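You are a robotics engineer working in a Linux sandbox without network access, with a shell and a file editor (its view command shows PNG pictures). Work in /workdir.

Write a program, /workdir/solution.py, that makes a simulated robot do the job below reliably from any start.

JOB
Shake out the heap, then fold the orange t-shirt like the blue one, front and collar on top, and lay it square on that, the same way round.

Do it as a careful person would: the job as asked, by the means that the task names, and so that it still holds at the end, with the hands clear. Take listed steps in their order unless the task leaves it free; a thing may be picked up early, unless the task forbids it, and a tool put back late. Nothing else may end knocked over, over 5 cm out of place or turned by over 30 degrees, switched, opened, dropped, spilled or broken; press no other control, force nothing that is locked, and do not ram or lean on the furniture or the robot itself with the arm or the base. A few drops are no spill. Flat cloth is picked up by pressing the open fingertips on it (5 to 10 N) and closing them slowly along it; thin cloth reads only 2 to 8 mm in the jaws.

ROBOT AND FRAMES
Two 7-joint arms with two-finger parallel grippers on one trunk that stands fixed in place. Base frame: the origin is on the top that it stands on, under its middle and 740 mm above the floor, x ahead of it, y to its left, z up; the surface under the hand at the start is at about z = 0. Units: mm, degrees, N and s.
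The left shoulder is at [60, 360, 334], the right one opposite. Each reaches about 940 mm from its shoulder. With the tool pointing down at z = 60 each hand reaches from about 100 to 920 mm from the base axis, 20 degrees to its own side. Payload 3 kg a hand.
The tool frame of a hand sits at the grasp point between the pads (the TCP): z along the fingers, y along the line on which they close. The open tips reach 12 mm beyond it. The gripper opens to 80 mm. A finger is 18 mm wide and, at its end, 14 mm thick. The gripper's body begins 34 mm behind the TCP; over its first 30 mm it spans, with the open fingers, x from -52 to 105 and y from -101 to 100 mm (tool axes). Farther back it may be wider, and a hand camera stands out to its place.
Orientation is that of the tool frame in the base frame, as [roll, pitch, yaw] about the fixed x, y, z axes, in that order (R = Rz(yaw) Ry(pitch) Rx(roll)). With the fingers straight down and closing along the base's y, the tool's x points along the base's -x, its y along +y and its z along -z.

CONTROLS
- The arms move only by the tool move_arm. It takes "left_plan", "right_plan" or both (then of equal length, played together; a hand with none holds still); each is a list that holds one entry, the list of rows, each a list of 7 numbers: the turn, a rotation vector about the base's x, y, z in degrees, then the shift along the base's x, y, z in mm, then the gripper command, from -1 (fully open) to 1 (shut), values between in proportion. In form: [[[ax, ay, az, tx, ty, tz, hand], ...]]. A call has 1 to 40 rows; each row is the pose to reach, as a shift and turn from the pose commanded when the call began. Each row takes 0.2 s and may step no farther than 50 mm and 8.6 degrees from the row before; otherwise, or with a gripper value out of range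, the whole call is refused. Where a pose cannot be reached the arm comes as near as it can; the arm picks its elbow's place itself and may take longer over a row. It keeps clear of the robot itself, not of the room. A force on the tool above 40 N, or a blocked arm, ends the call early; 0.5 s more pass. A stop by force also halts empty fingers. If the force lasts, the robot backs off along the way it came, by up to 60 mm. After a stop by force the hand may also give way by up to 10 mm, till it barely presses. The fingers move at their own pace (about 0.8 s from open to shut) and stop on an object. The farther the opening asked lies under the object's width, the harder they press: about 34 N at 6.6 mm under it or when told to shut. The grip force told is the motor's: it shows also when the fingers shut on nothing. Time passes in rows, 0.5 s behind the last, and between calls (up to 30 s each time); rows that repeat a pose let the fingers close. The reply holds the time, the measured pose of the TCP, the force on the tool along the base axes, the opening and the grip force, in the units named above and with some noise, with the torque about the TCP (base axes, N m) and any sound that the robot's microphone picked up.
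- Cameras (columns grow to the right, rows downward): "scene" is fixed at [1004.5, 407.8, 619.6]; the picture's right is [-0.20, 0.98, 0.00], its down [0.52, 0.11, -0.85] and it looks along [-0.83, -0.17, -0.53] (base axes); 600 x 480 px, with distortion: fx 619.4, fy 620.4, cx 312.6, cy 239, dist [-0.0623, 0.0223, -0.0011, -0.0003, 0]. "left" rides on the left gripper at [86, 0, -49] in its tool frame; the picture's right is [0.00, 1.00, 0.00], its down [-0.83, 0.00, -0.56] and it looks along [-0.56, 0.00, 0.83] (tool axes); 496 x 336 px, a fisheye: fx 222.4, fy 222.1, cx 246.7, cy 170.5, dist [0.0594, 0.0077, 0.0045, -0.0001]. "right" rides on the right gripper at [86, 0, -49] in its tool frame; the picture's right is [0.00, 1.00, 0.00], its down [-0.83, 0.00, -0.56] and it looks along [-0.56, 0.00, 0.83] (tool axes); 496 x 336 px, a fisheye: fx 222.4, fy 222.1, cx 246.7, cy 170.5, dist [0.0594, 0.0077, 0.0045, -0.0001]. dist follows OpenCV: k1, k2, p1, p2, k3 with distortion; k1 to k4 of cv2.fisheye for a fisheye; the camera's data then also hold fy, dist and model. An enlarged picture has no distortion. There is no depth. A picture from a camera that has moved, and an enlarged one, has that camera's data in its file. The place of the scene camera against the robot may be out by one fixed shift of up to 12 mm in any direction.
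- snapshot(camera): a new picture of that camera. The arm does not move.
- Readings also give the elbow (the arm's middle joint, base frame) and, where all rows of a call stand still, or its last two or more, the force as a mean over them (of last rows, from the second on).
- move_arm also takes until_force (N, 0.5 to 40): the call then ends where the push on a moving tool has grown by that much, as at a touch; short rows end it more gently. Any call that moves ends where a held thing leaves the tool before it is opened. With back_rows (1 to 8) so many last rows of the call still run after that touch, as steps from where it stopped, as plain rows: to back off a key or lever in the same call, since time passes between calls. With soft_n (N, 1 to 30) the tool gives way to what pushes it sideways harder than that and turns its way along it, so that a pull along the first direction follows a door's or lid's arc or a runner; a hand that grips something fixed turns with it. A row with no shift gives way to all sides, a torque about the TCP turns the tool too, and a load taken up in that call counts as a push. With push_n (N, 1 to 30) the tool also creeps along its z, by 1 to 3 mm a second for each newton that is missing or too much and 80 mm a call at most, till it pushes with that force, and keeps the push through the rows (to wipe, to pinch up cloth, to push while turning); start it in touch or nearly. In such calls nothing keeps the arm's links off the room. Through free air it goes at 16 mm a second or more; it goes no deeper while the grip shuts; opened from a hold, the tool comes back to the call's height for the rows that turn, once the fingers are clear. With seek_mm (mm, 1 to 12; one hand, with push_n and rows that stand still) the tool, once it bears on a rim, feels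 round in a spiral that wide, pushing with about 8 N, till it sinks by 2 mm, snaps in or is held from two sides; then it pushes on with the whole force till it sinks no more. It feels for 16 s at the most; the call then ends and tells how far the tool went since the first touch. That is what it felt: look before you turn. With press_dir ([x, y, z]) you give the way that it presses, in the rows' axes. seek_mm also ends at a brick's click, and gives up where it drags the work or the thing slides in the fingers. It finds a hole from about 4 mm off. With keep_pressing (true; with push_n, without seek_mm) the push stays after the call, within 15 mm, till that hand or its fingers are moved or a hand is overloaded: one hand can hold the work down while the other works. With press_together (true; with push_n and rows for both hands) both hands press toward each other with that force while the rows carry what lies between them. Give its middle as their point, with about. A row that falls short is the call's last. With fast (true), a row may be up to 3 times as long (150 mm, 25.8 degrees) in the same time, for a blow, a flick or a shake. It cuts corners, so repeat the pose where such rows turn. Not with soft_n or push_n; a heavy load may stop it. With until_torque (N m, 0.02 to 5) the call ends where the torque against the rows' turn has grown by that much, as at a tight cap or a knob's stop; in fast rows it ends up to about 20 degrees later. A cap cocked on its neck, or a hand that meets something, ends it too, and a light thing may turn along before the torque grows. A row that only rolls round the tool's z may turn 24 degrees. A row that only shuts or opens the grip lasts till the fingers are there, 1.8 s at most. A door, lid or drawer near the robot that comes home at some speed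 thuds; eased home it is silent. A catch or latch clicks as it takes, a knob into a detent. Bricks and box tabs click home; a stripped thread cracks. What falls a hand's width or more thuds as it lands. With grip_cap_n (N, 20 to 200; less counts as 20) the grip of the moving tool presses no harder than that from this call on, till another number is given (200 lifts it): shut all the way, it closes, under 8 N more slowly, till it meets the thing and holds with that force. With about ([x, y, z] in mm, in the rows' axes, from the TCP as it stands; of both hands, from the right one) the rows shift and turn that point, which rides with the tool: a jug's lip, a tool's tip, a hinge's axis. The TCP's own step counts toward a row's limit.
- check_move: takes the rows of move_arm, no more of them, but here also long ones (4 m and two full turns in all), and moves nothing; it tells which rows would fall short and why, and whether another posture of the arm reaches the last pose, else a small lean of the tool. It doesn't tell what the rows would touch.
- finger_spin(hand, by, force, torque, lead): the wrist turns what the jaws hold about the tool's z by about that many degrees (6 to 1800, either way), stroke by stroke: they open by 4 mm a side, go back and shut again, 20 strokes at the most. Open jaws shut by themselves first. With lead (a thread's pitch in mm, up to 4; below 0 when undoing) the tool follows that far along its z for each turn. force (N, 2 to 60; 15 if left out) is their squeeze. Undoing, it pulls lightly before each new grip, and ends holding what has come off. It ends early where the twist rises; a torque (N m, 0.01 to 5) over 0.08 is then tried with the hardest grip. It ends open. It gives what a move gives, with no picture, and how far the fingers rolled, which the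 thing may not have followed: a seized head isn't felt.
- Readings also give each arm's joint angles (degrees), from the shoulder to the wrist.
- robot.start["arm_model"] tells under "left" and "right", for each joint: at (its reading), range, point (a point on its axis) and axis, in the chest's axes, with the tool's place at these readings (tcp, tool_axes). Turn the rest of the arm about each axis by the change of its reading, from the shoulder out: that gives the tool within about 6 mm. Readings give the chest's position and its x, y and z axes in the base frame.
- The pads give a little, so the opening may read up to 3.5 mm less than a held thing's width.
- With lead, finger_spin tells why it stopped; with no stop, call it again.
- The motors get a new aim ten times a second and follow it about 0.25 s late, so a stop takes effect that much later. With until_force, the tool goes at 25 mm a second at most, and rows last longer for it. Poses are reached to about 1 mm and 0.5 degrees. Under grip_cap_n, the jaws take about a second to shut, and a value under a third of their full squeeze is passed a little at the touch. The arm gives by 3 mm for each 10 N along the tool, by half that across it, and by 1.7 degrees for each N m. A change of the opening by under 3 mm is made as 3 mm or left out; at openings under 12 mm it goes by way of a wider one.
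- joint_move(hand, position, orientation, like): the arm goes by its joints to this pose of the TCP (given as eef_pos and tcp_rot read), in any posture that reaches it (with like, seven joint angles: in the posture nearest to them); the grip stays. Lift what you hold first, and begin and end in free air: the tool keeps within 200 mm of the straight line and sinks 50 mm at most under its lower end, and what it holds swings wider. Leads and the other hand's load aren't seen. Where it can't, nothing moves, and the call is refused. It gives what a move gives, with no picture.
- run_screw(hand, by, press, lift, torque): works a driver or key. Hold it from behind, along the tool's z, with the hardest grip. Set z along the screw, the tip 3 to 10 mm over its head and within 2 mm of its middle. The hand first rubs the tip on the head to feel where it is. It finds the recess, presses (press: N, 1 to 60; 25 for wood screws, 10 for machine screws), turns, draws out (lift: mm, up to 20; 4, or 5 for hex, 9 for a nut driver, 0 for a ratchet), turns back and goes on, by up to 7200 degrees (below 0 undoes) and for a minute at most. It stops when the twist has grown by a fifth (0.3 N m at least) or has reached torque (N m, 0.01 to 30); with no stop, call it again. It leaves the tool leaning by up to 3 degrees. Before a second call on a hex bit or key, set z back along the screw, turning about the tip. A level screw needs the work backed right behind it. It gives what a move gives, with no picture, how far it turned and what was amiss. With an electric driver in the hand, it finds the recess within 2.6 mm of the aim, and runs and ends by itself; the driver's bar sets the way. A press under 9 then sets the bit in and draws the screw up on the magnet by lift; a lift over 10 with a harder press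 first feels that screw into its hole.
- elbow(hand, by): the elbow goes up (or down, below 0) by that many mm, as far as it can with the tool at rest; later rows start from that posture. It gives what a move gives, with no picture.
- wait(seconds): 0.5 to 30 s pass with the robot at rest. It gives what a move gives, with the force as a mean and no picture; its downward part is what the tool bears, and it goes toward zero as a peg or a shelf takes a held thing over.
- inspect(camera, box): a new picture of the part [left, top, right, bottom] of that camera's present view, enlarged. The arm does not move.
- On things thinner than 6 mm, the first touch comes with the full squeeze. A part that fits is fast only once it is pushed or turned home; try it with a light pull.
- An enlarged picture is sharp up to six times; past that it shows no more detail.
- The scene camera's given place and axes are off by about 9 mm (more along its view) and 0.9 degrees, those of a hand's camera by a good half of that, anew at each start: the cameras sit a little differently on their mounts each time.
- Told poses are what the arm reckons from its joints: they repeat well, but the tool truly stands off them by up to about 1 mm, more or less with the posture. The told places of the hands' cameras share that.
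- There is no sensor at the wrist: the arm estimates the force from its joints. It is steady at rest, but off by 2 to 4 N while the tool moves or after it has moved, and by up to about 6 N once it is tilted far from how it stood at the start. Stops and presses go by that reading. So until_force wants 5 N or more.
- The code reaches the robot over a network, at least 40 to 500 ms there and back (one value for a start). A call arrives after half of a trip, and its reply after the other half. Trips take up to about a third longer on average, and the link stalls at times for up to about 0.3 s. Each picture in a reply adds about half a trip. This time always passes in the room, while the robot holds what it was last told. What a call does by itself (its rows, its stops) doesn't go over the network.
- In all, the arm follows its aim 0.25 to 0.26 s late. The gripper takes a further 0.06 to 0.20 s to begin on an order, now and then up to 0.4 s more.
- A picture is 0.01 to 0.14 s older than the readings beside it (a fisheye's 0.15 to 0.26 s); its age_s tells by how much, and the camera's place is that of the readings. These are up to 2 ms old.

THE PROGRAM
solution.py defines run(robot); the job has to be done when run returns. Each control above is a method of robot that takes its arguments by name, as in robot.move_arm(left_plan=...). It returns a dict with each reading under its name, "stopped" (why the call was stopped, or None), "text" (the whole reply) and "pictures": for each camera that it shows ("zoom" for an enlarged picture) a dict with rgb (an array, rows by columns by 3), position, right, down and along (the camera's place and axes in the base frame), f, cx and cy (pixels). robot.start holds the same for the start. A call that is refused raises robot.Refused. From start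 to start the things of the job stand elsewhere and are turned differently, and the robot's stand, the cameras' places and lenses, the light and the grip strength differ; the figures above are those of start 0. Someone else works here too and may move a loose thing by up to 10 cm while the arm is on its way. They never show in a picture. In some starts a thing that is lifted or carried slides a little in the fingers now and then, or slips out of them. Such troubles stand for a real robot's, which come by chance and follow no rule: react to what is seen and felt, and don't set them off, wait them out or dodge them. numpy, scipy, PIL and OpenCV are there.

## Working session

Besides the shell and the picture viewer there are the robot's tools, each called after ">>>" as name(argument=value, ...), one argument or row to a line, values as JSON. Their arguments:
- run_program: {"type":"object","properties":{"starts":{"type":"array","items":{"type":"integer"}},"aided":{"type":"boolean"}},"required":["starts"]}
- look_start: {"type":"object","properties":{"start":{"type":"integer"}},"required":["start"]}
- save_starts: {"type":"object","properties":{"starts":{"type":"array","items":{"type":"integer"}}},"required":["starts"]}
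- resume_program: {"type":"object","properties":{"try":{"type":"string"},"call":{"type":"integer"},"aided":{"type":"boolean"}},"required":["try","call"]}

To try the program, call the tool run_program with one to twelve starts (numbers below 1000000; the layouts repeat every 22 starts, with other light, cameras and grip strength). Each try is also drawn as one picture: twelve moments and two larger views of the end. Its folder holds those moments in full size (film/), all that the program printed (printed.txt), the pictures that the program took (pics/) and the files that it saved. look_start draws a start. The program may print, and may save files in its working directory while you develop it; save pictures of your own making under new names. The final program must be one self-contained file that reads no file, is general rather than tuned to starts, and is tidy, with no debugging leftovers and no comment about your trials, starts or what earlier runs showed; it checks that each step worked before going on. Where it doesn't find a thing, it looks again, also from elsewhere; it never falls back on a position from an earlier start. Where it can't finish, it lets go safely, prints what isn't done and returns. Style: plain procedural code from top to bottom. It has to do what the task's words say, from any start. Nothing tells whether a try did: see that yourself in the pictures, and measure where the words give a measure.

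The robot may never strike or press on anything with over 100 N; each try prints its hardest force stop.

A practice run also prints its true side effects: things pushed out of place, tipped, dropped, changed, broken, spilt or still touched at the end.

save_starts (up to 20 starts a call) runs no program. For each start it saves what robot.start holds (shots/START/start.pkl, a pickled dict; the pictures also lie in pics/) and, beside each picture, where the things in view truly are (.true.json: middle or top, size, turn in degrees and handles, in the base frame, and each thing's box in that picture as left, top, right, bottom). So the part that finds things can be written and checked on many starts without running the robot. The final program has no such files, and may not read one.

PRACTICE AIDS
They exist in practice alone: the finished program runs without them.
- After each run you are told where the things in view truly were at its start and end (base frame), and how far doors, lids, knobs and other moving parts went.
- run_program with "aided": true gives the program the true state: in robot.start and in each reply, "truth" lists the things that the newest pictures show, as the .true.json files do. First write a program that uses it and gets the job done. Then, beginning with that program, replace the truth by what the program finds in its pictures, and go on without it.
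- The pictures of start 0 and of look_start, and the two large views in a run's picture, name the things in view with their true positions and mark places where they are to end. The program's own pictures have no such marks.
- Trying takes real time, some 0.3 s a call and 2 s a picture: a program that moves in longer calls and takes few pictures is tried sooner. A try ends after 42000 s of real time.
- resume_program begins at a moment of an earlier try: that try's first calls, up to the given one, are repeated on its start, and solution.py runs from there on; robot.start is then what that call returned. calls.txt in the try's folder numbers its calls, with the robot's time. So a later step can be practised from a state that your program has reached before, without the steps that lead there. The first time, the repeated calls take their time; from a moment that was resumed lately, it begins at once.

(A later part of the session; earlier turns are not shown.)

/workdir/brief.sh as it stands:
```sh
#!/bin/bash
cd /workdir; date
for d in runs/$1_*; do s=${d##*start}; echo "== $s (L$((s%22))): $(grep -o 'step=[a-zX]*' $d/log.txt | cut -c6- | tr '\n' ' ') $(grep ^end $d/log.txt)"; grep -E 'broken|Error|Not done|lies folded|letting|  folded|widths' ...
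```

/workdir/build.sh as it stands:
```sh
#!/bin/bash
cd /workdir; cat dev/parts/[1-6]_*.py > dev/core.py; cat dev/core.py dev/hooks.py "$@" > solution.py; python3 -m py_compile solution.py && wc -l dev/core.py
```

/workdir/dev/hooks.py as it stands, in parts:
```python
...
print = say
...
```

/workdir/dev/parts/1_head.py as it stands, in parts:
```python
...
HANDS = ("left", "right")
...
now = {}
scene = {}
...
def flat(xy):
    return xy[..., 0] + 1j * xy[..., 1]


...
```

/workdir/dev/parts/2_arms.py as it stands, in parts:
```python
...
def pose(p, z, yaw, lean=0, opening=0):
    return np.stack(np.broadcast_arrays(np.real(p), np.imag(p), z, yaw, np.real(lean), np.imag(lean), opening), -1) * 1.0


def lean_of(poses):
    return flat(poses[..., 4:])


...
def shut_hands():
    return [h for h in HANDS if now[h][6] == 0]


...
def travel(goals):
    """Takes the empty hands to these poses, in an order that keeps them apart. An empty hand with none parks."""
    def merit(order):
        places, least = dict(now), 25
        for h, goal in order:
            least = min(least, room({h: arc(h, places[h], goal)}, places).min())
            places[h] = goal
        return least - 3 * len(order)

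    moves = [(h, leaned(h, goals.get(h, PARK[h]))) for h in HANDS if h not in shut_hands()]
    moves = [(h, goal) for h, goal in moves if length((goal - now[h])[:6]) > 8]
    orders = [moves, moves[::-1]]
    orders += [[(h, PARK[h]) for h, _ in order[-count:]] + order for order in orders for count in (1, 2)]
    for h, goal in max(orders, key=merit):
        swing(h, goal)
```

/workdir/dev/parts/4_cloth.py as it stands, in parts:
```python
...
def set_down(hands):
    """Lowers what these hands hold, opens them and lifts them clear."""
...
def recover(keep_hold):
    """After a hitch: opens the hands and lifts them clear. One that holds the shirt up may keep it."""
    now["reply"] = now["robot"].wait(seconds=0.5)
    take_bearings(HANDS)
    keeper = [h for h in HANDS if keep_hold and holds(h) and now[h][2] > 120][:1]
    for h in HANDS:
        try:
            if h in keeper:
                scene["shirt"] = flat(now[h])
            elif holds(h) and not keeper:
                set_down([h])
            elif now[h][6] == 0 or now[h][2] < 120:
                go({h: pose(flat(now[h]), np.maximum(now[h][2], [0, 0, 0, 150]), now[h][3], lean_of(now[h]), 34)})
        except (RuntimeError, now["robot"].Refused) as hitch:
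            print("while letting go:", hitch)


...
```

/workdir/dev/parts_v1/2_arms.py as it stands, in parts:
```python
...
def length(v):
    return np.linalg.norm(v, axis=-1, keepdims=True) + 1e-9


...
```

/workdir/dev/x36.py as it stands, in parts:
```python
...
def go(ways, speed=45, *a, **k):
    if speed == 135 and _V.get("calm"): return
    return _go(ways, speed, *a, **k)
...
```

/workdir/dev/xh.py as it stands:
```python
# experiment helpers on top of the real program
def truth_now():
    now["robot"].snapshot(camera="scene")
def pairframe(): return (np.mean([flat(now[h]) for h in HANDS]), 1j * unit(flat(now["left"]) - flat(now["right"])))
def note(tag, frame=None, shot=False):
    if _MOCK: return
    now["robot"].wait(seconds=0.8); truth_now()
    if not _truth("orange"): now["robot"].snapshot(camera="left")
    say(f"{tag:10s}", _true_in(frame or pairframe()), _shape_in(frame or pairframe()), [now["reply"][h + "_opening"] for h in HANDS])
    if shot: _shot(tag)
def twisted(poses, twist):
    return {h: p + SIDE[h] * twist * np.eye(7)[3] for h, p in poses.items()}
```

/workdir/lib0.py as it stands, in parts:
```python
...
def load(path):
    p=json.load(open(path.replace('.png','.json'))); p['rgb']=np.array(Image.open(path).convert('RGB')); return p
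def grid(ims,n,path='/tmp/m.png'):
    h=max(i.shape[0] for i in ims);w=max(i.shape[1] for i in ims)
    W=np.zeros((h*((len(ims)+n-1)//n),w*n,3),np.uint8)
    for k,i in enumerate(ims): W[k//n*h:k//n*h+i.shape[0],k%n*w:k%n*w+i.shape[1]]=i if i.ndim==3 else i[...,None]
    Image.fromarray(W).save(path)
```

```bash
cd /workdir && cut -c1-230 /tmp/mock_3_0.txt | tail -22; sed -n 14,34p /tmp/mock_19_0.txt | cut -c1-200; cat dev/kin.py | head -70
```

```text
   widths [[152, 187, 187], [149, 187, 187]] [] []
   pinch t=220 c=122 r[160, 155, 16, 180, 12, 0] op 5 [z17.0 F0 5]
   release t=222 c=123 r[160, -6, 34, 180, 15, 6] op 5
   pinch t=234 c=129 l[160, -155, 16, -180, 12, 0] op 5 [z17.0 F0 5]
   release t=236 c=130 l[160, 6, 34, -180, 15, -6] op 5
L11 t=243 c=135 real=12 step=sleeve mid (160,-0) area 33 print 0 whole True held []
   widths [[89, 89, 89], [89, 89, 89]] [] []
   pinch t=258 c=142 l[204, 72, 14, -90, 0, 0] op 5 r[204, -72, 14, 90, 0, 0] op 5 [z15.4 F0 5] [z15.4 F0 5]
   hang t=262 c=146 [] [] l[372, 133, 256, -29, -13, 7] op 5 r[503, 59, 256, 151, 13, -7] op 5
   hang []
   pile (393,16)@-119 []
   release t=267 c=150 l[303, 10, 83, -29, -13, 7] op 5 r[434, -64, 83, 151, 13, -7] op 5
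!! call 132 gap 82 pole -23  row 4/9 ['left', 'right'] L9[225. -21. 283.] R20[ 366. -170.  299.] q3 [110, 17]
!! call 133 gap 85 pole 1  row 0/10 ['right'] L9[225. -21. 393.] R20[ 366. -173.  408.] q3 [87, 14]
!! call 134 gap 108 pole -4  row 3/10 ['left'] L0[ 166. -172.  488.] R24[  16. -322.  481.] q3 [58, 0]
L12 t=275 c=155 real=13 step=folded mid (394,18) area 32 print 5900 whole True held []
   folded ('(-0,0)@-1', 1) size 198 174
   true [] [] (393,16)@-119
   shape []
The orange t-shirt lies folded on the blue one.
end t=275 c=155 real=13

L5 t=93 c=54 real=7 step=tips mid (252,17) area 72 print 0 whole False held ['right']
   fit 70 0.61 (372,-22)@-25
   fit 79 1.00 (314,-102)@-50
   fit 78 0.58 (419,78)@-10
   pinch t=102 c=58 l[393, 103, 14, -120, 0, 0] op 5 [z15.4 F0 5]
   laid tips (384,-34)@-15 t=110 c=61 l[234, 141, 100, -105, 11, -3] op 5 r[166, -111, 100, 75, 15, 6] op 5
L6 t=117 c=66 real=8 step=tips mid (266,-3) area 71 print 0 whole True held []
   fit 70 1.00 (385,-35)@-15
   pinch t=133 c=73 l[378, 97, 14, -105, 0, 0] op 5 r[314, -146, 14, 75, 0, 0] op 5 [z15.4 F0 5] [z15.4 F0 5]
   laid hem (375,15)@0 t=140 c=76 l[185, 143, 156, -90, 19, -7] op 5 r[185, -113, 156, 90, 13, 5] op 5
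   lay10 t=140 c=79 [] [] l[185, 143, 156, -90, 19, -7] op 5 r[185, -113, 156, 90, 13, 5] op 5
   peel1 t=143 c=83 [] [] l[250, 143, 221, -90, 4, -1] op 5 r[250, -113, 221, 90, 0, 0] op 5
   laid hem (375,15)@0 t=150 c=85 l[185, 143, 156, -90, 19, -7] op 5 r[185, -113, 156, 90, 13, 5] op 5
   lay11 t=150 c=88 [] [] l[185, 143, 156, -90, 19, -7] op 5 r[185, -113, 156, 90, 13, 5] op 5
   release t=153 c=89 l[327, 143, 22, -90, 0, 0] op 5 r[327, -113, 22, 90, 0, 0] op 5
!! call 79 gap -22 pole 111  row 6/10 ['left'] L3[355. -51. 399.] R10[ 350. -113.  377.] q3 [17, 44]
L7 t=160 c=94 real=9 step=half mid (270,15) area 60 print 0 whole True held []
   widths [[149, 187, 187], [147, 187, 187]] [] []
   pinch t=169 c=98 l[275, 170, 15, -180, 4, 0] op 5 [z16.0 F0 5]
   release t=171 c=99 l[275, 9, 34, -180, 0, 0] op 5
   pinch t=183 c=105 r[275, -140, 14, 180, 0, 0] op 5 [z15.4 F0 5]
import numpy as np, pickle
from scipy.spatial.transform import Rotation as Rot
AM=pickle.load(open('/workdir/shots/0/start.pkl','rb'))['arm_model']
def rodr(a,t):
    K=np.array([[0,-a[2],a[1]],[a[2],0,-a[0]],[-a[1],a[0],0]]); return np.eye(3)+np.sin(t)*K+(1-np.cos(t))*K@K
def fk(h,q):
    m=AM[h]; R=np.eye(3); p=np.array([0,0,334.]); P=[];A=[]
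    for j in range(7):
        a=np.array(m['axis'][j]);a=a/np.linalg.norm(a); c=np.array(m['point'][j])
        P.append(R@c+p);A.append(R@a)
        r=rodr(a,np.radians(q[j]-m['at'][j])); p=p+R@(c-r@c); R=R@r
    return R@np.array(m['tcp'])+p, R@np.array(m['tool_axes']).T, np.array(P), np.array(A)
def ik(h,x,R,q,it=30):
    q=np.array(q,float); rg=np.array(AM[h]['range']); mid=rg.mean(1); half=(rg[:,1]-rg[:,0])/2
    for k in range(it):
        t,M,P,A=fk(h,q)
        e=np.r_[(x-t)/300,Rot.from_matrix(R@M.T).as_rotvec()]
        J=np.vstack([np.cross(A,t-P).T/300,A.T])
        s=(q-mid)/half
        w=np.where(np.abs(s)>.995,.02,1)
        Jw=J*w; Ji=Jw.T@np.linalg.inv(Jw@Jw.T+1e-4*np.eye(6))
        g=-.15*s**5*3; g[6]=0; g[2]-=.05*s[2]
        g=g*(k<it-4)
        d=w*(Ji@e)+(np.eye(7)-np.linalg.pinv(J,1e-2)@J)@g
        d=d/max(1,np.abs(d).max()/.3)
        q=np.clip(q+np.degrees(d),rg[:,0],rg[:,1])
    t,M,P,A=fk(h,q)
    return q,np.linalg.norm(x-t),np.degrees(Rot.from_matrix(R@M.T).magnitude()),np.min(np.minimum(q-rg[:,0],rg[:,1]-q))
HB=np.array([[0,y,z,r] for y in (-70,-35,0,35,70) for z,r in((-68,36),)]+[[86,0,-52,27],[50,0,-70,20],[0,0,-120,50],[0,0,-165,52],[0,0,-207,58],[0,0,-245,52],[0,0,-15,12],[0,30,-15,20],[0,-30,-15,20]],float)
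def spheres(h,q):
    t,M,P,A=fk(h,q)
    s=[np.c_[t+HB[:,:3]@M.T,HB[:,3]]]
    for a,b,r in((P[3],P[4],66),(P[1],P[2],68)):
        s.append(np.c_[a+(b-a)*np.linspace(0,1,7)[:,None],np.full(7,r)])
    s.append([[*P[0][:2],z,78] for z in (60,150,240)])
    return np.vstack(s)
def gap(a,b): return (np.linalg.norm(a[:,None,:3]-b[None,:,:3],axis=2)-a[:,None,3]-b[None,:,3]).min()
POLE=np.array([[0,0,z,55 if z<130 else 25] for z in range(30,900,30)],float)
```

```bash
cd /workdir && python3 - <<'E'
def sub(f,a,b):
    s=open(f).read(); assert s.count(a)==1,(f,a,s.count(a)); open(f,'w').write(s.replace(a,b))
def between(f,a,b,new):
    s=open(f).read(); i=s.index(a); j=s.index(b,i); open(f,'w').write(s[:i]+new+s[j:])
sub('dev/parts/2_arms.py','''    moves = [(h, goal) for h, goal in moves if length((goal - now[h])[:6]) > 8]
''','''    moves = sorted(((h, goal) for h, goal in moves if length((goal - now[h])[:6]) > 8), key=lambda m: m[0] in goals)
''')
between('dev/parts/4_cloth.py','''    for h in HANDS:
        try:
            if h in keeper''','''

# ----''','''    for h in (None, *HANDS):
        try:
            if h is None:
                if not keeper and any(map(holds, HANDS)):
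                    set_down(shut_hands())
            elif h in keeper:
                scene["shirt"] = flat(now[h])
            elif now[h][6] == 0 or now[h][2] < 120:
                go({h: pose(flat(now[h]), now[h][2] + np.zeros(3), now[h][3], lean_of(now[h]), 34)})
                go({h: pose(flat(now[h]), max(now[h][2], 150), now[h][3], lean_of(now[h]), 34)})
        except (RuntimeError, now["robot"].Refused) as hitch:
            print("while letting go:", hitch)
''')
E
./build.sh dev/cheat.py dev/xh.py dev/x36.py; FACES=0 ./mockall.sh 0 3 7 9 12 19
```

```text
1189 dev/core.py
== 0 0: start line line line tips tips half sleeve folded  end t=224 c=131 real=10
== 3 0: start line line line tips tips line tips tips half sleeve folded  end t=275 c=155 real=12
!! call 132 gap 82 pole -23  row 4/9 ['left', 'right'] L9[225. -21. 283.] R20[ 366. -170.  299.] q3 [110, 17]
!! call 133 gap 85 pole 1  row 0/10 ['right'] L9[225. -21. 393.] R20[ 366. -173.  408.] q3 [87, 14]
!! call 134 gap 108 pole -4  row 3/10 ['left'] L0[ 166. -172.  488.] R24[  16. -322.  481.] q3 [58, 0]
== 7 0: start line line line tips tips half sleeve folded  end t=226 c=131 real=11
== 9 0: start line line line tips tips half sleeve folded  end t=227 c=132 real=11
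!! call 22 gap 158 pole 7  row 0/14 ['left'] L0[ 244. -186.  581.] R15[  77. -376.  640.] q3 [80, 0]
== 12 0: start line line line tips tips half sleeve folded  end t=229 c=132 real=11
!! call 86 gap 276 pole 3  row 3/7 ['left'] L4[160.  16.  89.] R28[  60. -360.   60.] q3 [10, 0]
!! call 87 gap 270 pole -2  row 5/7 ['left'] L4[169.   7.  82.] R28[  60. -360.   60.] q3 [6, 0]
== 19 0: start line line line tips tips half sleeve folded  end t=224 c=131 real=10
```

```bash
cd /workdir && ./build.sh dev/cheat.py dev/xh.py dev/x36.py && tail -5 solution.py
```

```text
1189 dev/core.py
def let_go(hands, *a):
    if _V["tag"] == "folded": note("   laid", scene["pile"])
    _let_go(hands, *a)
VARIANTS = {0: {}}
LIMIT = 330
```

>>> run_program(
  starts=[154,157,158,159,161,162,163,165,166,168,169,170],
  aided=true,
)

```text
start 154: the program ran to its end; ended at 459 s after 208 calls; force stops 0; side effects: none; picture: runs/036_start154/film.png
truly, at the start (base frame, mm): orange t-shirt middle [400.0, 246.0, 33.0], its own corners (two of the hem, then the upper outer ends) [[334.0, 166.0, 3.0], [413.0, 207.0, 1.0], [496.0, 218.0, 4.0], [322.0, 308.0, 1.0]], the middle of its top edge [459.0, 328.0, 11.0], 23% lying open; folded blue t-shirt middle [537.0, -4.0, 30.0], turned 136.0 degrees; folded yellow t-shirt middle [536.0, -12.0, 10.0], turned 133.0 degrees
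truly, at the end (base frame, mm): orange t-shirt middle [220.0, -14.0, 13.0], its own corners (two of the hem, then the upper outer ends) [[205.0, 214.0, 11.0], [376.0, 6.0, 10.0], [183.0, -95.0, 22.0], [334.0, -27.0, 3.0]], the middle of its top edge [181.0, -167.0, 6.0], 43% lying open; folded blue t-shirt middle [537.0, -4.0, 30.0], turned 136.0 degrees; folded yellow t-shirt middle [536.0, -12.0, 10.0], turned 133.0 degrees

start 157: the program ran to its end; ended at 262 s after 128 calls; force stops 0; side effects: none; picture: runs/036_start157/film.png
truly, at the start (base frame, mm): orange t-shirt middle [188.0, 156.0, 33.0], its own corners (two of the hem, then the upper outer ends) [[152.0, 58.0, 3.0], [213.0, 123.0, 1.0], [288.0, 161.0, 4.0], [93.0, 189.0, 1.0]], the middle of its top edge [216.0, 253.0, 11.0], 23% lying open; folded blue t-shirt middle [394.0, 12.0, 30.0], turned 151.0 degrees; folded yellow t-shirt middle [398.0, 2.0, 10.0], turned 148.0 degrees
truly, at the end (base frame, mm): orange t-shirt middle [389.0, 12.0, 60.0], its own corners (two of the hem, then the upper outer ends) [[390.0, -95.0, 45.0], [368.0, 42.0, 52.0], [312.0, 45.0, 34.0], [461.0, -37.0, 50.0]], the middle of its top edge [378.0, -42.0, 79.0], 24% lying open; folded blue t-shirt middle [394.0, 12.0, 30.0], turned 151.0 degrees

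start 158: the program ran to its end; ended at 342 s after 164 calls; force stops 0; side effects: none; picture: runs/036_start158/film.png
truly, at the start (base frame, mm): orange t-shirt middle [446.0, 289.0, 33.0], its own corners (two of the hem, then the upper outer ends) [[402.0, 194.0, 3.0], [469.0, 254.0, 1.0], [546.0, 285.0, 4.0], [354.0, 329.0, 1.0]], the middle of its top edge [483.0, 383.0, 11.0], 23% lying open; folded blue t-shirt middle [629.0, 103.0, 30.0], turned 130.0 degrees; folded yellow t-shirt middle [628.0, 96.0, 10.0], turned 128.0 degrees
truly, at the end (base frame, mm): orange t-shirt middle [346.0, -1.0, 10.0], its own corners (two of the hem, then the upper outer ends) [[458.0, -153.0, 2.0], [471.0, 117.0, 2.0], [261.0, 174.0, 6.0], [272.0, -187.0, 5.0]], the middle of its top edge [378.0, 2.0, 21.0], 55% lying open; folded blue t-shirt middle [629.0, 103.0, 30.0], turned 130.0 degrees; folded yellow t-shirt middle [628.0, 96.0, 10.0], turned 128.0 degrees

start 159: the program ran to its end; ended at 234 s after 130 calls; force stops 0; side effects: none; picture: runs/036_start159/film.png
truly, at the start (base frame, mm): orange t-shirt middle [339.0, 199.0, 33.0], its own corners (two of the hem, then the upper outer ends) [[306.0, 101.0, 3.0], [365.0, 168.0, 1.0], [438.0, 208.0, 4.0], [243.0, 228.0, 1.0]], the middle of its top edge [363.0, 297.0, 11.0], 23% lying open; folded blue t-shirt middle [514.0, -11.0, 30.0], turned 128.0 degrees; folded yellow t-shirt middle [514.0, -18.0, 10.0], turned 126.0 degrees
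truly, at the end (base frame, mm): orange t-shirt middle [505.0, -12.0, 60.0], its own corners (two of the hem, then the upper outer ends) [[455.0, -100.0, 43.0], [424.0, -20.0, 50.0], [464.0, -31.0, 52.0], [510.0, -50.0, 44.0]], the middle of its top edge [446.0, -54.0, 81.0], 23% lying open; folded blue t-shirt middle [514.0, -11.0, 30.0], turned 128.0 degrees

start 161: the program ran to its end; ended at 334 s after 148 calls; force stops 0; side effects: none; picture: runs/036_start161/film.png
truly, at the start (base frame, mm): orange t-shirt middle [332.0, 256.0, 33.0], its own corners (two of the hem, then the upper outer ends) [[314.0, 154.0, 3.0], [362.0, 228.0, 1.0], [429.0, 280.0, 4.0], [232.0, 271.0, 1.0]], the middle of its top edge [341.0, 357.0, 11.0], 23% lying open; folded blue t-shirt middle [431.0, -2.0, 30.0], turned 134.0 degrees; folded yellow t-shirt middle [431.0, -10.0, 10.0], turned 131.0 degrees
truly, at the end (base frame, mm): orange t-shirt middle [431.0, 12.0, 65.0], its own corners (two of the hem, then the upper outer ends) [[476.0, 2.0, 42.0], [418.0, 47.0, 71.0], [364.0, 55.0, 41.0], [457.0, -97.0, 59.0]], the middle of its top edge [366.0, 32.0, 76.0], 23% lying open; folded blue t-shirt middle [431.0, -2.0, 30.0], turned 134.0 degrees

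start 162: the program ran to its end; ended at 337 s after 144 calls; force stops 0; side effects: none; picture: runs/036_start162/film.png
truly, at the start (base frame, mm): orange t-shirt middle [369.0, 369.0, 33.0], its own corners (two of the hem, then the upper outer ends) [[306.0, 287.0, 3.0], [384.0, 330.0, 1.0], [466.0, 344.0, 4.0], [289.0, 429.0, 1.0]], the middle of its top edge [426.0, 453.0, 11.0], 23% lying open; folded blue t-shirt middle [547.0, 167.0, 30.0], turned 141.0 degrees; folded yellow t-shirt middle [549.0, 157.0, 10.0], turned 138.0 degrees
truly, at the end (base frame, mm): orange t-shirt middle [310.0, 202.0, 28.0], its own corners (two of the hem, then the upper outer ends) [[317.0, 288.0, 9.0], [285.0, 257.0, 26.0], [307.0, 250.0, 47.0], [336.0, 136.0, 2.0]], the middle of its top edge [383.0, 229.0, 27.0], 18% lying open; folded blue t-shirt middle [547.0, 167.0, 30.0], turned 141.0 degrees; folded yellow t-shirt middle [549.0, 157.0, 10.0], turned 138.0 degrees

start 163: the program ran to its end; ended at 333 s after 157 calls; force stops 0; side effects: none; picture: runs/036_start163/film.png
truly, at the start (base frame, mm): orange t-shirt middle [316.0, 286.0, 33.0], its own corners (two of the hem, then the upper outer ends) [[266.0, 194.0, 3.0], [336.0, 249.0, 1.0], [416.0, 276.0, 4.0], [227.0, 332.0, 1.0]], the middle of its top edge [358.0, 377.0, 11.0], 23% lying open; folded blue t-shirt middle [419.0, 40.0, 30.0], turned 118.0 degrees; folded yellow t-shirt middle [419.0, 35.0, 10.0], turned 115.0 degrees
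truly, at the end (base frame, mm): orange t-shirt middle [159.0, 65.0, 33.0], its own corners (two of the hem, then the upper outer ends) [[208.0, 95.0, 38.0], [118.0, 133.0, 4.0], [159.0, 31.0, 1.0], [206.0, 53.0, 19.0]], the middle of its top edge [214.0, 106.0, 18.0], 15% lying open; folded blue t-shirt middle [419.0, 40.0, 30.0], turned 118.0 degrees; folded yellow t-shirt middle [419.0, 35.0, 10.0], turned 115.0 degrees

start 165: the program ran to its end; ended at 308 s after 151 calls; force stops 0; side effects: none; picture: runs/036_start165/film.png
truly, at the start (base frame, mm): orange t-shirt middle [414.0, 277.0, 33.0], its own corners (two of the hem, then the upper outer ends) [[357.0, 190.0, 3.0], [431.0, 239.0, 1.0], [513.0, 259.0, 4.0], [330.0, 331.0, 1.0]], the middle of its top edge [464.0, 365.0, 11.0], 23% lying open; folded blue t-shirt middle [605.0, 92.0, 30.0], turned 141.0 degrees; folded yellow t-shirt middle [607.0, 83.0, 10.0], turned 139.0 degrees
truly, at the end (base frame, mm): orange t-shirt middle [603.0, 93.0, 57.0], its own corners (two of the hem, then the upper outer ends) [[587.0, 42.0, 42.0], [613.0, 106.0, 42.0], [512.0, 97.0, 43.0], [588.0, 6.0, 42.0]], the middle of its top edge [521.0, 18.0, 41.0], 29% lying open; folded blue t-shirt middle [605.0, 92.0, 30.0], turned 141.0 degrees

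start 166: the program ran to its end; ended at 344 s after 144 calls; force stops 0; side effects: none; picture: runs/036_start166/film.png
truly, at the start (base frame, mm): orange t-shirt middle [284.0, 292.0, 33.0], its own corners (two of the hem, then the upper outer ends) [[217.0, 214.0, 3.0], [296.0, 253.0, 1.0], [380.0, 262.0, 4.0], [207.0, 356.0, 1.0]], the middle of its top edge [345.0, 373.0, 11.0], 23% lying open; folded blue t-shirt middle [415.0, 55.0, 30.0], turned 143.0 degrees; folded yellow t-shirt middle [418.0, 45.0, 10.0], turned 140.0 degrees
truly, at the end (base frame, mm): orange t-shirt middle [202.0, -63.0, 18.0], its own corners (two of the hem, then the upper outer ends) [[244.0, 0.0, 4.0], [109.0, 27.0, 19.0], [179.0, 80.0, 2.0], [302.0, -215.0, 1.0]], the middle of its top edge [269.0, -130.0, 2.0], 31% lying open; folded blue t-shirt middle [415.0, 55.0, 30.0], turned 143.0 degrees; folded yellow t-shirt middle [418.0, 45.0, 10.0], turned 140.0 degrees

start 168: the program ran to its end; ended at 314 s after 138 calls; force stops 0; side effects: none; picture: runs/036_start168/film.png
truly, at the start (base frame, mm): orange t-shirt middle [321.0, 176.0, 33.0], its own corners (two of the hem, then the upper outer ends) [[246.0, 104.0, 3.0], [329.0, 135.0, 1.0], [413.0, 136.0, 4.0], [250.0, 247.0, 1.0]], the middle of its top edge [389.0, 250.0, 11.0], 23% lying open; folded blue t-shirt middle [488.0, -26.0, 30.0], turned 135.0 degrees; folded yellow t-shirt middle [488.0, -34.0, 10.0], turned 133.0 degrees
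truly, at the end (base frame, mm): orange t-shirt middle [507.0, -16.0, 50.0], its own corners (two of the hem, then the upper outer ends) [[476.0, -145.0, 48.0], [495.0, 13.0, 54.0], [443.0, 67.0, 3.0], [533.0, -89.0, 44.0]], the middle of its top edge [444.0, -39.0, 51.0], 35% lying open; folded blue t-shirt middle [488.0, -26.0, 30.0], turned 135.0 degrees

start 169: the program ran to its end; ended at 367 s after 157 calls; force stops 0; side effects: none; picture: runs/036_start169/film.png
truly, at the start (base frame, mm): orange t-shirt middle [310.0, 314.0, 33.0], its own corners (two of the hem, then the upper outer ends) [[241.0, 237.0, 3.0], [321.0, 275.0, 1.0], [405.0, 282.0, 4.0], [234.0, 380.0, 1.0]], the middle of its top edge [373.0, 394.0, 11.0], 23% lying open; folded blue t-shirt middle [465.0, 72.0, 30.0], turned 132.0 degrees; folded yellow t-shirt middle [464.0, 65.0, 10.0], turned 129.0 degrees
truly, at the end (base frame, mm): orange t-shirt middle [255.0, -59.0, 16.0], its own corners (two of the hem, then the upper outer ends) [[344.0, -39.0, 28.0], [305.0, -216.0, 25.0], [401.0, -68.0, 2.0], [119.0, 40.0, 25.0]], the middle of its top edge [226.0, 39.0, 2.0], 36% lying open; sewing board middle [334.0, -79.0, -157.0], turned -135.0 degrees; folded blue t-shirt middle [465.0, 72.0, 30.0], turned 132.0 degrees; folded yellow t-shirt middle [464.0, 65.0, 10.0], turned 129.0 degrees

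start 170: the program ran to its end; ended at 104 s after 94 calls; force stops 39, the hardest at 70 N; side effects: none; picture: runs/036_start170/film.png
truly, at the start (base frame, mm): orange t-shirt middle [477.0, 292.0, 33.0], its own corners (two of the hem, then the upper outer ends) [[452.0, 192.0, 3.0], [505.0, 263.0, 1.0], [576.0, 308.0, 4.0], [379.0, 315.0, 1.0]], the middle of its top edge [495.0, 392.0, 11.0], 23% lying open; folded blue t-shirt middle [607.0, 86.0, 30.0], turned 120.0 degrees; folded yellow t-shirt middle [606.0, 81.0, 10.0], turned 118.0 degrees
truly, at the end (base frame, mm): orange t-shirt middle [477.0, 292.0, 33.0], its own corners (two of the hem, then the upper outer ends) [[452.0, 192.0, 3.0], [505.0, 263.0, 1.0], [576.0, 308.0, 4.0], [379.0, 315.0, 1.0]], the middle of its top edge [495.0, 392.0, 11.0], 23% lying open; folded blue t-shirt middle [607.0, 86.0, 30.0], turned 120.0 degrees
```

```bash
cd /workdir && ./brief.sh 036 6 | cut -c1-200; head -12 runs/036_start170/log.txt | cut -c1-250; head -12 runs/036_start170/calls.txt | cut -c1-250
```

```text
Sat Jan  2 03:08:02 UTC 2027
== 154 (L0): start line tips tips half sleeve sleeve foldedX foldedX line line line line line tips tips tips  end t=459 c=208 real=2981
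   widths [[149, 181, 157], [174, 195, 150]] [[[-25, -140, 12], [-31, 128, 2], [-79, 181, 1], [-89, -152, 1], [-2, -1, 2], [-94, -4, 8]]] [([[-26, 136
   widths [[112, 113, 95], [78, 84, 77]] [[[-21, -22, 32], [-33, 46, 44], [-105, 60, 25], [-100, -13, 33], [6, -3, 2], [-95, 9, 15]]] [([[-4, 93, 22],
   widths [[89, 85, 90], [86, 87, 85]] [[[-21, -26, 32], [-39, 32, 43], [-110, 2, 26], [-101, -22, 33], [5, -3, 2], [-96, 1, 15]]] [([[3, 74, 24], [-1
step broken off: no room for the move
   widths [[96, 96, 87], [81, 92, 95]] [[[-30, -22, 32], [-53, 44, 35], [-120, 2, 31], [-110, -25, 33], [0, 6, 2], [-106, -1, 14]]] [([[-27, 87, 5], [
step broken off: no room for the move
== 157 (L3): start line tips tips half sleeve folded  end t=260 c=128 real=1667
   widths [[191, 167, 153], [158, 177, 151]] [[[-24, -138, 2], [-32, 136, 10], [-43, 177, 15], [-53, -154, 18], [0, -3, 9], [-99, -1, 8]]] [([[-46, 18
   widths [[103, 89, 80], [88, 84, 81]] [[[-68, -34, 44], [-64, 34, 37], [-63, 39, 41], [-55, -14, 32], [0, -3, 9], [-100, 1, 16]]] [([[-10, 79, 23], 
   folded None size 196 226
== 158 (L4): start line tips tips line tips tips line tips tips tipsX line tips  end t=342 c=164 real=2289
step broken off: no room for the move
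      2 while letting go: no room for the move
step broken off: the shirt is out of reach
== 159 (L5): start line tips tips half sleeve sleeve folded  end t=232 c=130 real=1542
   widths [[155, 163, 159], [137, 206, 190]] [[[-25, -140, 2], [-34, 126, 3], [-70, 154, 12], [-108, -205, 1], [-3, -3, 2], [-104, 3, 9]]] [([[-27, 14
   widths [[102, 108, 86], [82, 86, 83]] [[[-34, -31, 56], [-71, 56, 41], [-76, 16, 27], [-105, -2, 22], [-3, -3, 2], [-102, 8, 15]]] [([[-10, 85, 12]
   widths [[95, 88, 84], [84, 88, 85]] [[[-24, -32, 47], [-71, 41, 42], [-67, 1, 22], [-105, -10, 21], [-3, -2, 2], [-102, 3, 15]]] [([[-17, 86, 22], 
   folded None size 194 194
== 161 (L7): start line tips tips half sleeve sleeve sleeve folded  end t=331 c=148 real=1993
   widths [[162, 158, 139], [177, 159, 143]] [[[-31, -138, 19], [-37, 141, 10], [6, 170, 9], [-43, -159, 1], [1, 1, 2], [-67, 3, 8]]] [([[-5, 186, 1],
   widths [[169, 123, 79], [100, 91, 77]] [[[-57, -35, 67], [-69, 61, 33], [9, 175, 8], [-106, -79, 18], [3, 2, 1], [-70, 15, 14]]] [([[-3, 191, 2], [
   widths [[69, 68, 66], [117, 106, 80]] [[[-59, -61, 58], [-64, 31, 28], [-2, 32, 40], [-106, -92, 1], [5, 2, 1], [-69, -12, 17]]] [([[47, 57, 2], [-
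   widths [[87, 85, 76], [62, 89, 70]] [[[-42, 6, 44], [-70, 47, 28], [-4, 53, 31], [-86, -72, 7], [32, 12, 2], [-73, 7, 16]]] [([[41, 84, 6], [-170, 
   folded None size 172 240
== 162 (L8): start line line line line tips tips line tips tips line  end t=336 c=144 real=2289
step broken off: stopped in row 4 (right hand): the arm was blocked; the commanded pose is now the measured one
step broken off: no room for the move
      2 while letting go: no room for the move
step broken off: stopped in row 8 (right hand): the arm was blocked (forearm on something outside); the commanded pose is now the measured one
step broken off: no room for the move
== 163 (L9): start line tips tips half sleeve foldedX foldedX foldedX line line  end t=332 c=157 real=1878
   widths [[158, 166, 149], [145, 177, 152]] [[[-31, -146, 2], [-25, 131, 4], [-48, 177, 12], [-77, -166, 13], [-6, 1, 4], [-101, 0, 9]]] [([[-60, 192
   widths [[101, 94, 89], [88, 85, 87]] [[[-35, -10, 34], [-21, 65, 33], [-53, 8, 30], [-80, 16, 44], [-6, 1, 4], [-100, 5, 15]]] [([[-12, 93, 15], [-
step broken off: no room for the move
   widths [[98, 96, 89], [88, 85, 87]] [[[-35, -10, 34], [-21, 65, 33], [-53, 8, 30], [-80, 16, 44], [-6, 1, 4], [-100, 5, 15]]] [([[-12, 93, 15], [-1
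step broken off: no room for the move
   widths [[98, 95, 89], [90, 85, 87]] [[[-35, -10, 34], [-21, 65, 33], [-53, 8, 30], [-80, 16, 44], [-6, 1, 4], [-100, 5, 15]]] [([[-12, 93, 15], [-1
== 165 (L11): start line tips tips half sleeve sleeve folded carried  end t=306 c=151 real=1994
   widths [[175, 150, 142], [211, 184, 144]] [[[-17, -144, 16], [-25, 135, 11], [-8, 154, 16], [-37, -202, 2], [7, 1, 2], [-78, -3, 9]]] [([[-30, 179,
   widths [[145, 115, 87], [83, 76, 66]] [[[-15, -8, 38], [-61, 110, 35], [-54, 144, 16], [-77, -47, 41], [8, 3, 2], [-80, 14, 16]]] [([[-44, 139, 15]
   widths [[85, 92, 82], [93, 84, 69]] [[[-18, -18, 44], [-54, 5, 21], [-53, -17, 36], [-77, -72, 36], [8, 2, 2], [-80, 1, 16]]] [([[16, 59, 13], [-17
   folded ('(1,-7)@8', 22) size 190 180
   folded None size 215 215
== 166 (L12): start line line lineX line line lineX line line lineX line line lineX line tips  end t=344 c=144 real=2267
      5 step broken off: no room for the move
== 168 (L14): start line tips tips half sleeve sleeve folded  end t=311 c=138 real=1960
   widths [[156, 171, 161], [138, 170, 142]] [[[-29, -127, 2], [-25, 138, 2], [-72, 167, 2], [-89, -159, 1], [-2, 2, 5], [-97, 7, 10]]] [([[-17, 140, 
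   widths [[128, 171, 94], [88, 85, 77]] [[[-54, -51, 67], [-109, 61, 15], [-73, 169, 2], [-92, -7, 46], [1, 1, 6], [-97, 15, 15]]] [([[2, 78, 5], [-1
   widths [[93, 96, 76], [105, 107, 87]] [[[-50, -77, 57], [-110, 59, 12], [-99, 41, 41], [-92, -39, 42], [0, 4, 5], [-97, -2, 18]]] [([[5, 74, 8], [-
   folded None size 221 285
== 169 (L15): start line line line line tips tipsX line line line tips tipsX line line line tips  end t=367 c=157 real=2460
step broken off: stopped in row 6 (right hand): the arm was blocked (forearm on something outside); the commanded pose is now the measured one
      2 step broken off: the shirt is out of reach
== 170 (L16):  end t=104 c=94 real=110
step broken off: stopped (right hand): the force on the tool passed its limit at 70 N (the readings are from after the stop); the commanded pose is no
step broken off: stopped (right hand): the force on the tool passed its limit at 54 N (the readings are from after the stop); the commanded pose is no
step broken off: stopped (right hand): the force on the tool passed its limit at 50 N (the readings are from after the stop); the commanded pose is no
step broken off: stopped (right hand): the force on the tool passed its limit at 48 N (the readings are from after the stop); the commanded pose is no
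step broken off: stopped (right hand): the force on the tool passed its limit at 50 N (the readings are from after the stop); the commanded pose is no
step broken off: stopped (right hand): the force on the tool passed its limit at 68 N (the readings are from after the stop); the commanded pose is no
survey t=17 c=15 (475.54202056325437+287.02112203844433j) ('(605,86)@-150', 42, [748.0, 257.0, 257.0, 525.0], [[4.3, 3.2, -1.7, -0.2, -0.4, 0.0], [7.1, -3.2, 3.1, 0.2, 0.4, 0.3]])
   variant {}
step broken off: stopped (right hand): the force on the tool passed its limit at 70 N (the readings are from after the stop); the commanded pose is now the measured one
   recover t=25 c=16 l[472, 217, 434, -165, -29, -8] op 80.1 r[408, -609, 348, 60, 0, 3] op 80.1 
step broken off: stopped (right hand): the force on the tool passed its limit at 54 N (the readings are from after the stop); the commanded pose is now the measured one
   recover t=27 c=18 l[472, 217, 434, -165, -29, -8] op 80.1 r[408, -612, 347, 59, 1, 3] op 80.1 
step broken off: stopped (right hand): the force on the tool passed its limit at 50 N (the readings are from after the stop); the commanded pose is now the measured one
   recover t=29 c=20 l[472, 217, 434, -165, -29, -8] op 80.1 r[408, -614, 347, 58, 2, 4] op 80.1 
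step broken off: stopped (right hand): the force on the tool passed its limit at 48 N (the readings are from after the stop); the commanded pose is now the measured one
   recover t=31 c=22 l[472, 217, 434, -165, -29, -8] op 80.1 r[408, -615, 346, 58, 2, 4] op 80.1 
step broken off: stopped (right hand): the force on the tool passed its limit at 50 N (the readings are from after the stop); the commanded pose is now the measured one
   recover t=33 c=24 l[472, 217, 434, -165, -29, -8] op 80.1 r[408, -615, 346, 57, 3, 4] op 80.1 
1 1.8 s joint_move
2 4.0 s joint_move
3 5.1 s wait
4 5.2 s snapshot
5 5.2 s snapshot
6 8.1 s joint_move
7 11.0 s joint_move
8 12.0 s wait
9 12.1 s snapshot
10 12.2 s snapshot
11 14.4 s joint_move
12 16.6 s joint_move
```

View /workdir/runs/036_start170/film.png

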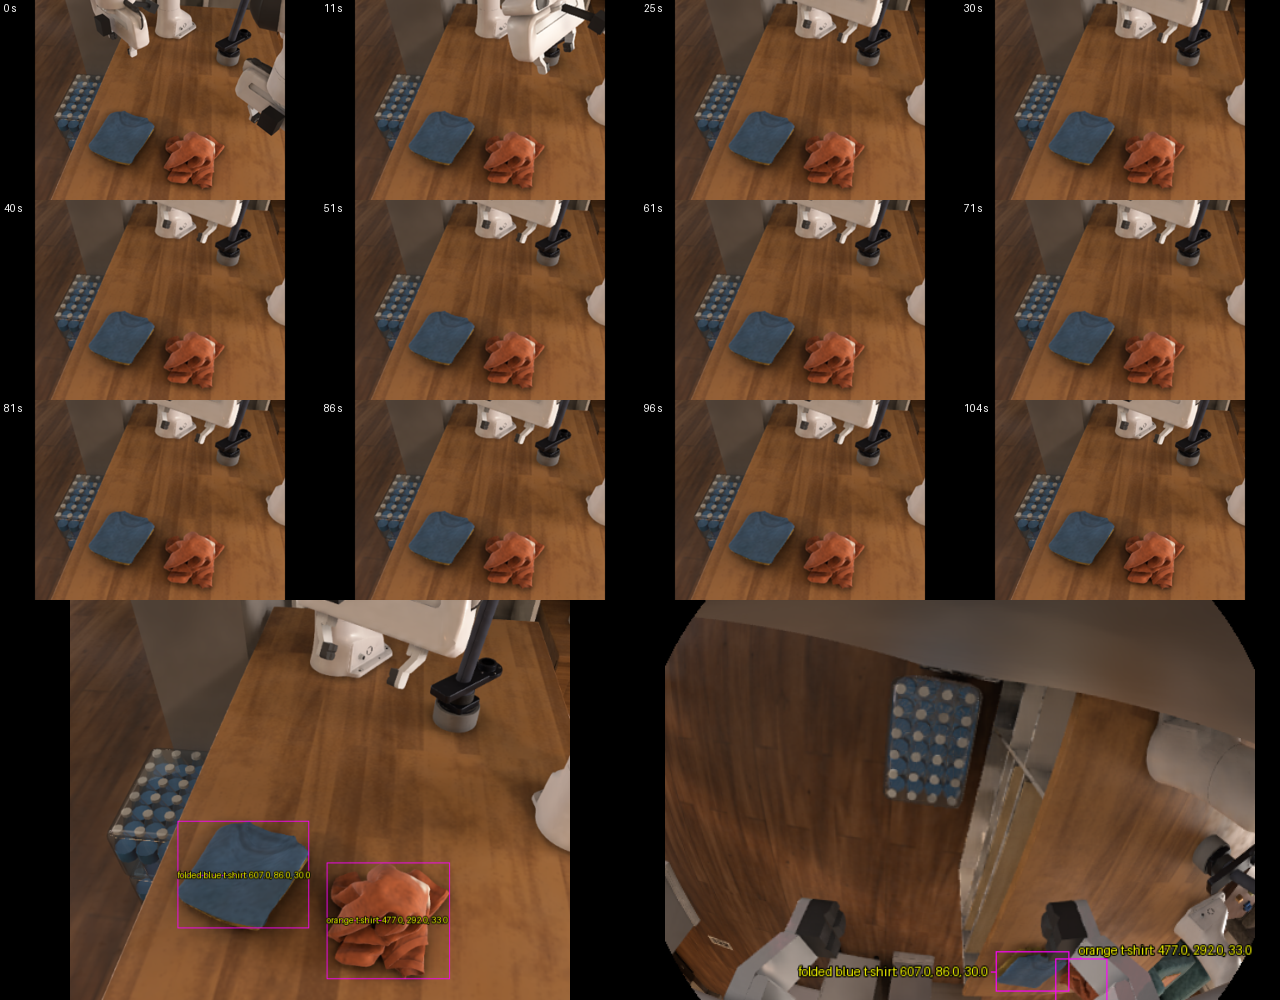

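```bash
cd /workdir && grep -h -A3 "blocked" runs/036_start16[29]/log.txt | cut -c1-260; python3 - <<'E'
import pickle,glob,numpy as np,json
seen={}
for d in sorted(glob.glob('runs/03[2-6]*')):
    s=int(d.split('start')[1]); f=d+'/s_01.pkl'
    try: S=pickle.load(open(f,'rb'))['scene']
    except: continue
    seen.setdefault(s%22,[]).append((round(np.angle(S['table'][0][0],deg=True),1),S['table'][1].round().tolist()))
for L in sorted(seen): print(L,seen[L][:3])
for L in range(20):
    T={t['name']:t for f in glob.glob(f'shots/{L}/pics/*.true.json') for t in json.load(open(f))['things']}
    print(L,[(k,v['centre'],v.get('size'),v.get('yaw')) for k,v in T.items() if 'shirt' not in k], T['folded blue t-shirt']['yaw'] if 'folded blue t-shirt' in T else None)
E
ls runs/036_start170/pics; tail -3 runs/036_start170/printed.txt | cut -c1-600
```

```text
step broken off: stopped in row 4 (right hand): the arm was blocked; the commanded pose is now the measured one
   recover t=113 c=48 l[320, 142, 178, -88, -1, 0] op 4.4 r[302, -181, 256, 92, 8, 1] op 4.0 ['[z15.3 F0', '4.4]']
   laid line (270,-41)@-105 t=128 c=54 l[340, 220, 150, -105, 2, 0] op 4.4
   pile (541,165)@-129 [([547.0, 167.0, 30.0], 141.0), ([549.0, 157.0, 10.0], 138.0)]
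--
step broken off: stopped in row 8 (right hand): the arm was blocked (forearm on something outside); the commanded pose is now the measured one
   recover t=326 c=139 l[305, 236, 395, -94, 21, -3] op 3.6 r[261, -114, 385, 95, 11, 3] op 4.0 ['[z15.9 F-2', '4.0]']
step broken off: no room for the move
   recover t=330 c=142 l[305, 236, 394, -94, 21, -3] op 4.0 r[261, -114, 385, 95, 11, 3] op 34.0 ['[z15.9 F-2', '4.0]']
--
step broken off: stopped in row 6 (right hand): the arm was blocked (forearm on something outside); the commanded pose is now the measured one
   recover t=104 c=48 l[216, 118, 315, -81, 16, -5] op 3.7 r[323, -200, 345, 105, 12, 2] op 4.1 ['[z15.4 F2', '3.9]']
   laid line (205,6)@-120 t=117 c=54 l[340, 240, 150, -120, 4, -1] op 3.5
L5 t=120 c=57 real=912 step=line mid (256,76) area 44 print 3162 whole False held ['left']
0 [(np.float64(45.0), [646.0, 257.0, 257.0, 525.0]), (np.float64(45.0), [651.0, 257.0, 257.0, 527.0]), (np.float64(45.0), [647.0, 257.0, 257.0, 532.0])]
1 [(np.float64(45.0), [371.0, 257.0, 402.0, 697.0]), (np.float64(45.0), [371.0, 257.0, 403.0, 696.0]), (np.float64(45.0), [371.0, 257.0, 406.0, 699.0])]
2 [(np.float64(45.0), [523.0, 257.0, 257.0, 797.0]), (np.float64(44.5), [521.0, 260.0, 255.0, 794.0]), (np.float64(45.0), [515.0, 257.0, 257.0, 798.0])]
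3 [(np.float64(45.0), [448.0, 257.0, 257.0, 425.0]), (np.float64(45.0), [451.0, 257.0, 257.0, 428.0]), (np.float64(45.0), [450.0, 257.0, 257.0, 425.0])]
4 [(np.float64(45.0), [701.0, 257.0, 257.0, 531.0]), (np.float64(45.0), [698.0, 257.0, 257.0, 530.0]), (np.float64(45.0), [700.0, 257.0, 257.0, 528.0])]
5 [(np.float64(45.0), [548.0, 257.0, 257.0, 531.0]), (np.float64(45.0), [549.0, 257.0, 257.0, 527.0]), (np.float64(45.0), [548.0, 257.0, 257.0, 531.0])]
6 [(np.float64(45.0), [597.0, 257.0, 257.0, 531.0])]
7 [(np.float64(45.0), [547.0, 257.0, 257.0, 480.0]), (np.float64(45.0), [550.0, 257.0, 257.0, 481.0]), (np.float64(45.0), [545.0, 257.0, 257.0, 481.0])]
8 [(np.float64(45.0), [648.0, 257.0, 257.0, 427.0])]
9 [(np.float64(45.0), [548.0, 257.0, 257.0, 428.0]), (np.float64(45.0), [548.0, 257.0, 257.0, 428.0]), (np.float64(45.0), [548.0, 257.0, 257.0, 433.0])]
10 [(np.float64(0.0), [729.0, 547.0, 70.0, 706.0]), (np.float64(0.0), [729.0, 547.0, 70.0, 706.0]), (np.float64(0.0), [725.0, 547.0, 70.0, 702.0])]
11 [(np.float64(45.0), [645.0, 257.0, 257.0, 528.0])]
12 [(np.float64(45.0), [551.0, 257.0, 257.0, 430.0]), (np.float64(45.0), [550.0, 257.0, 257.0, 426.0]), (np.float64(45.0), [550.0, 257.0, 257.0, 429.0])]
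14 [(np.float64(45.0), [548.0, 257.0, 257.0, 527.0]), (np.float64(45.0), [548.0, 257.0, 257.0, 530.0]), (np.float64(45.0), [549.0, 257.0, 257.0, 526.0])]
15 [(np.float64(45.5), [598.0, 255.0, 260.0, 431.0])]
19 [(np.float64(45.0), [545.0, 257.0, 257.0, 529.0]), (np.float64(45.0), [547.0, 257.0, 257.0, 527.0]), (np.float64(45.0), [548.0, 257.0, 257.0, 525.0])]
0 [] 136.0
1 [] 58.0
2 [] 44.0
3 [] 151.0
4 [] 130.0
5 [] 128.0
6 [] 146.0
7 [] 133.0
8 [] 141.0
9 [] 118.0
10 [] 175.0
11 [] 141.0
12 [] 143.0
13 [] 124.0
14 [] 135.0
15 [] 132.0
16 [] 120.0
17 [] 47.0
18 [] 136.0
19 [] 139.0
000_left.json
000_left.png
000_right.json
000_right.png
000_scene.json
000_scene.png
005_left.json
005_left.png
006_right.json
006_right.png
011_left.json
011_left.png
012_right.json
012_right.png
017_left.json
017_left.png
018_right.json
018_right.png
```

```bash
cd /workdir && python3 - <<'E'
from lib0 import *
import glob
ims=[]
for s in (170,162,169,163,166,154):
    for f in sorted(glob.glob(f'runs/036_start{s}/pics/*_right.png'))[1:4]+[f'runs/036_start{s}/pics/000_scene.png']:
        i=np.array(Image.open(f).convert('RGB')); i=cv2.resize(i,(496,336)) ; i=np.clip(i*1.3,0,255).astype('u1')
        ims.append(cv2.putText(i,f'{s} L{s%22} '+f.split('/')[-1],(3,14),0,.5,(255,255,0),1))
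grid(ims,4)
E
```

```text
(no output)
```

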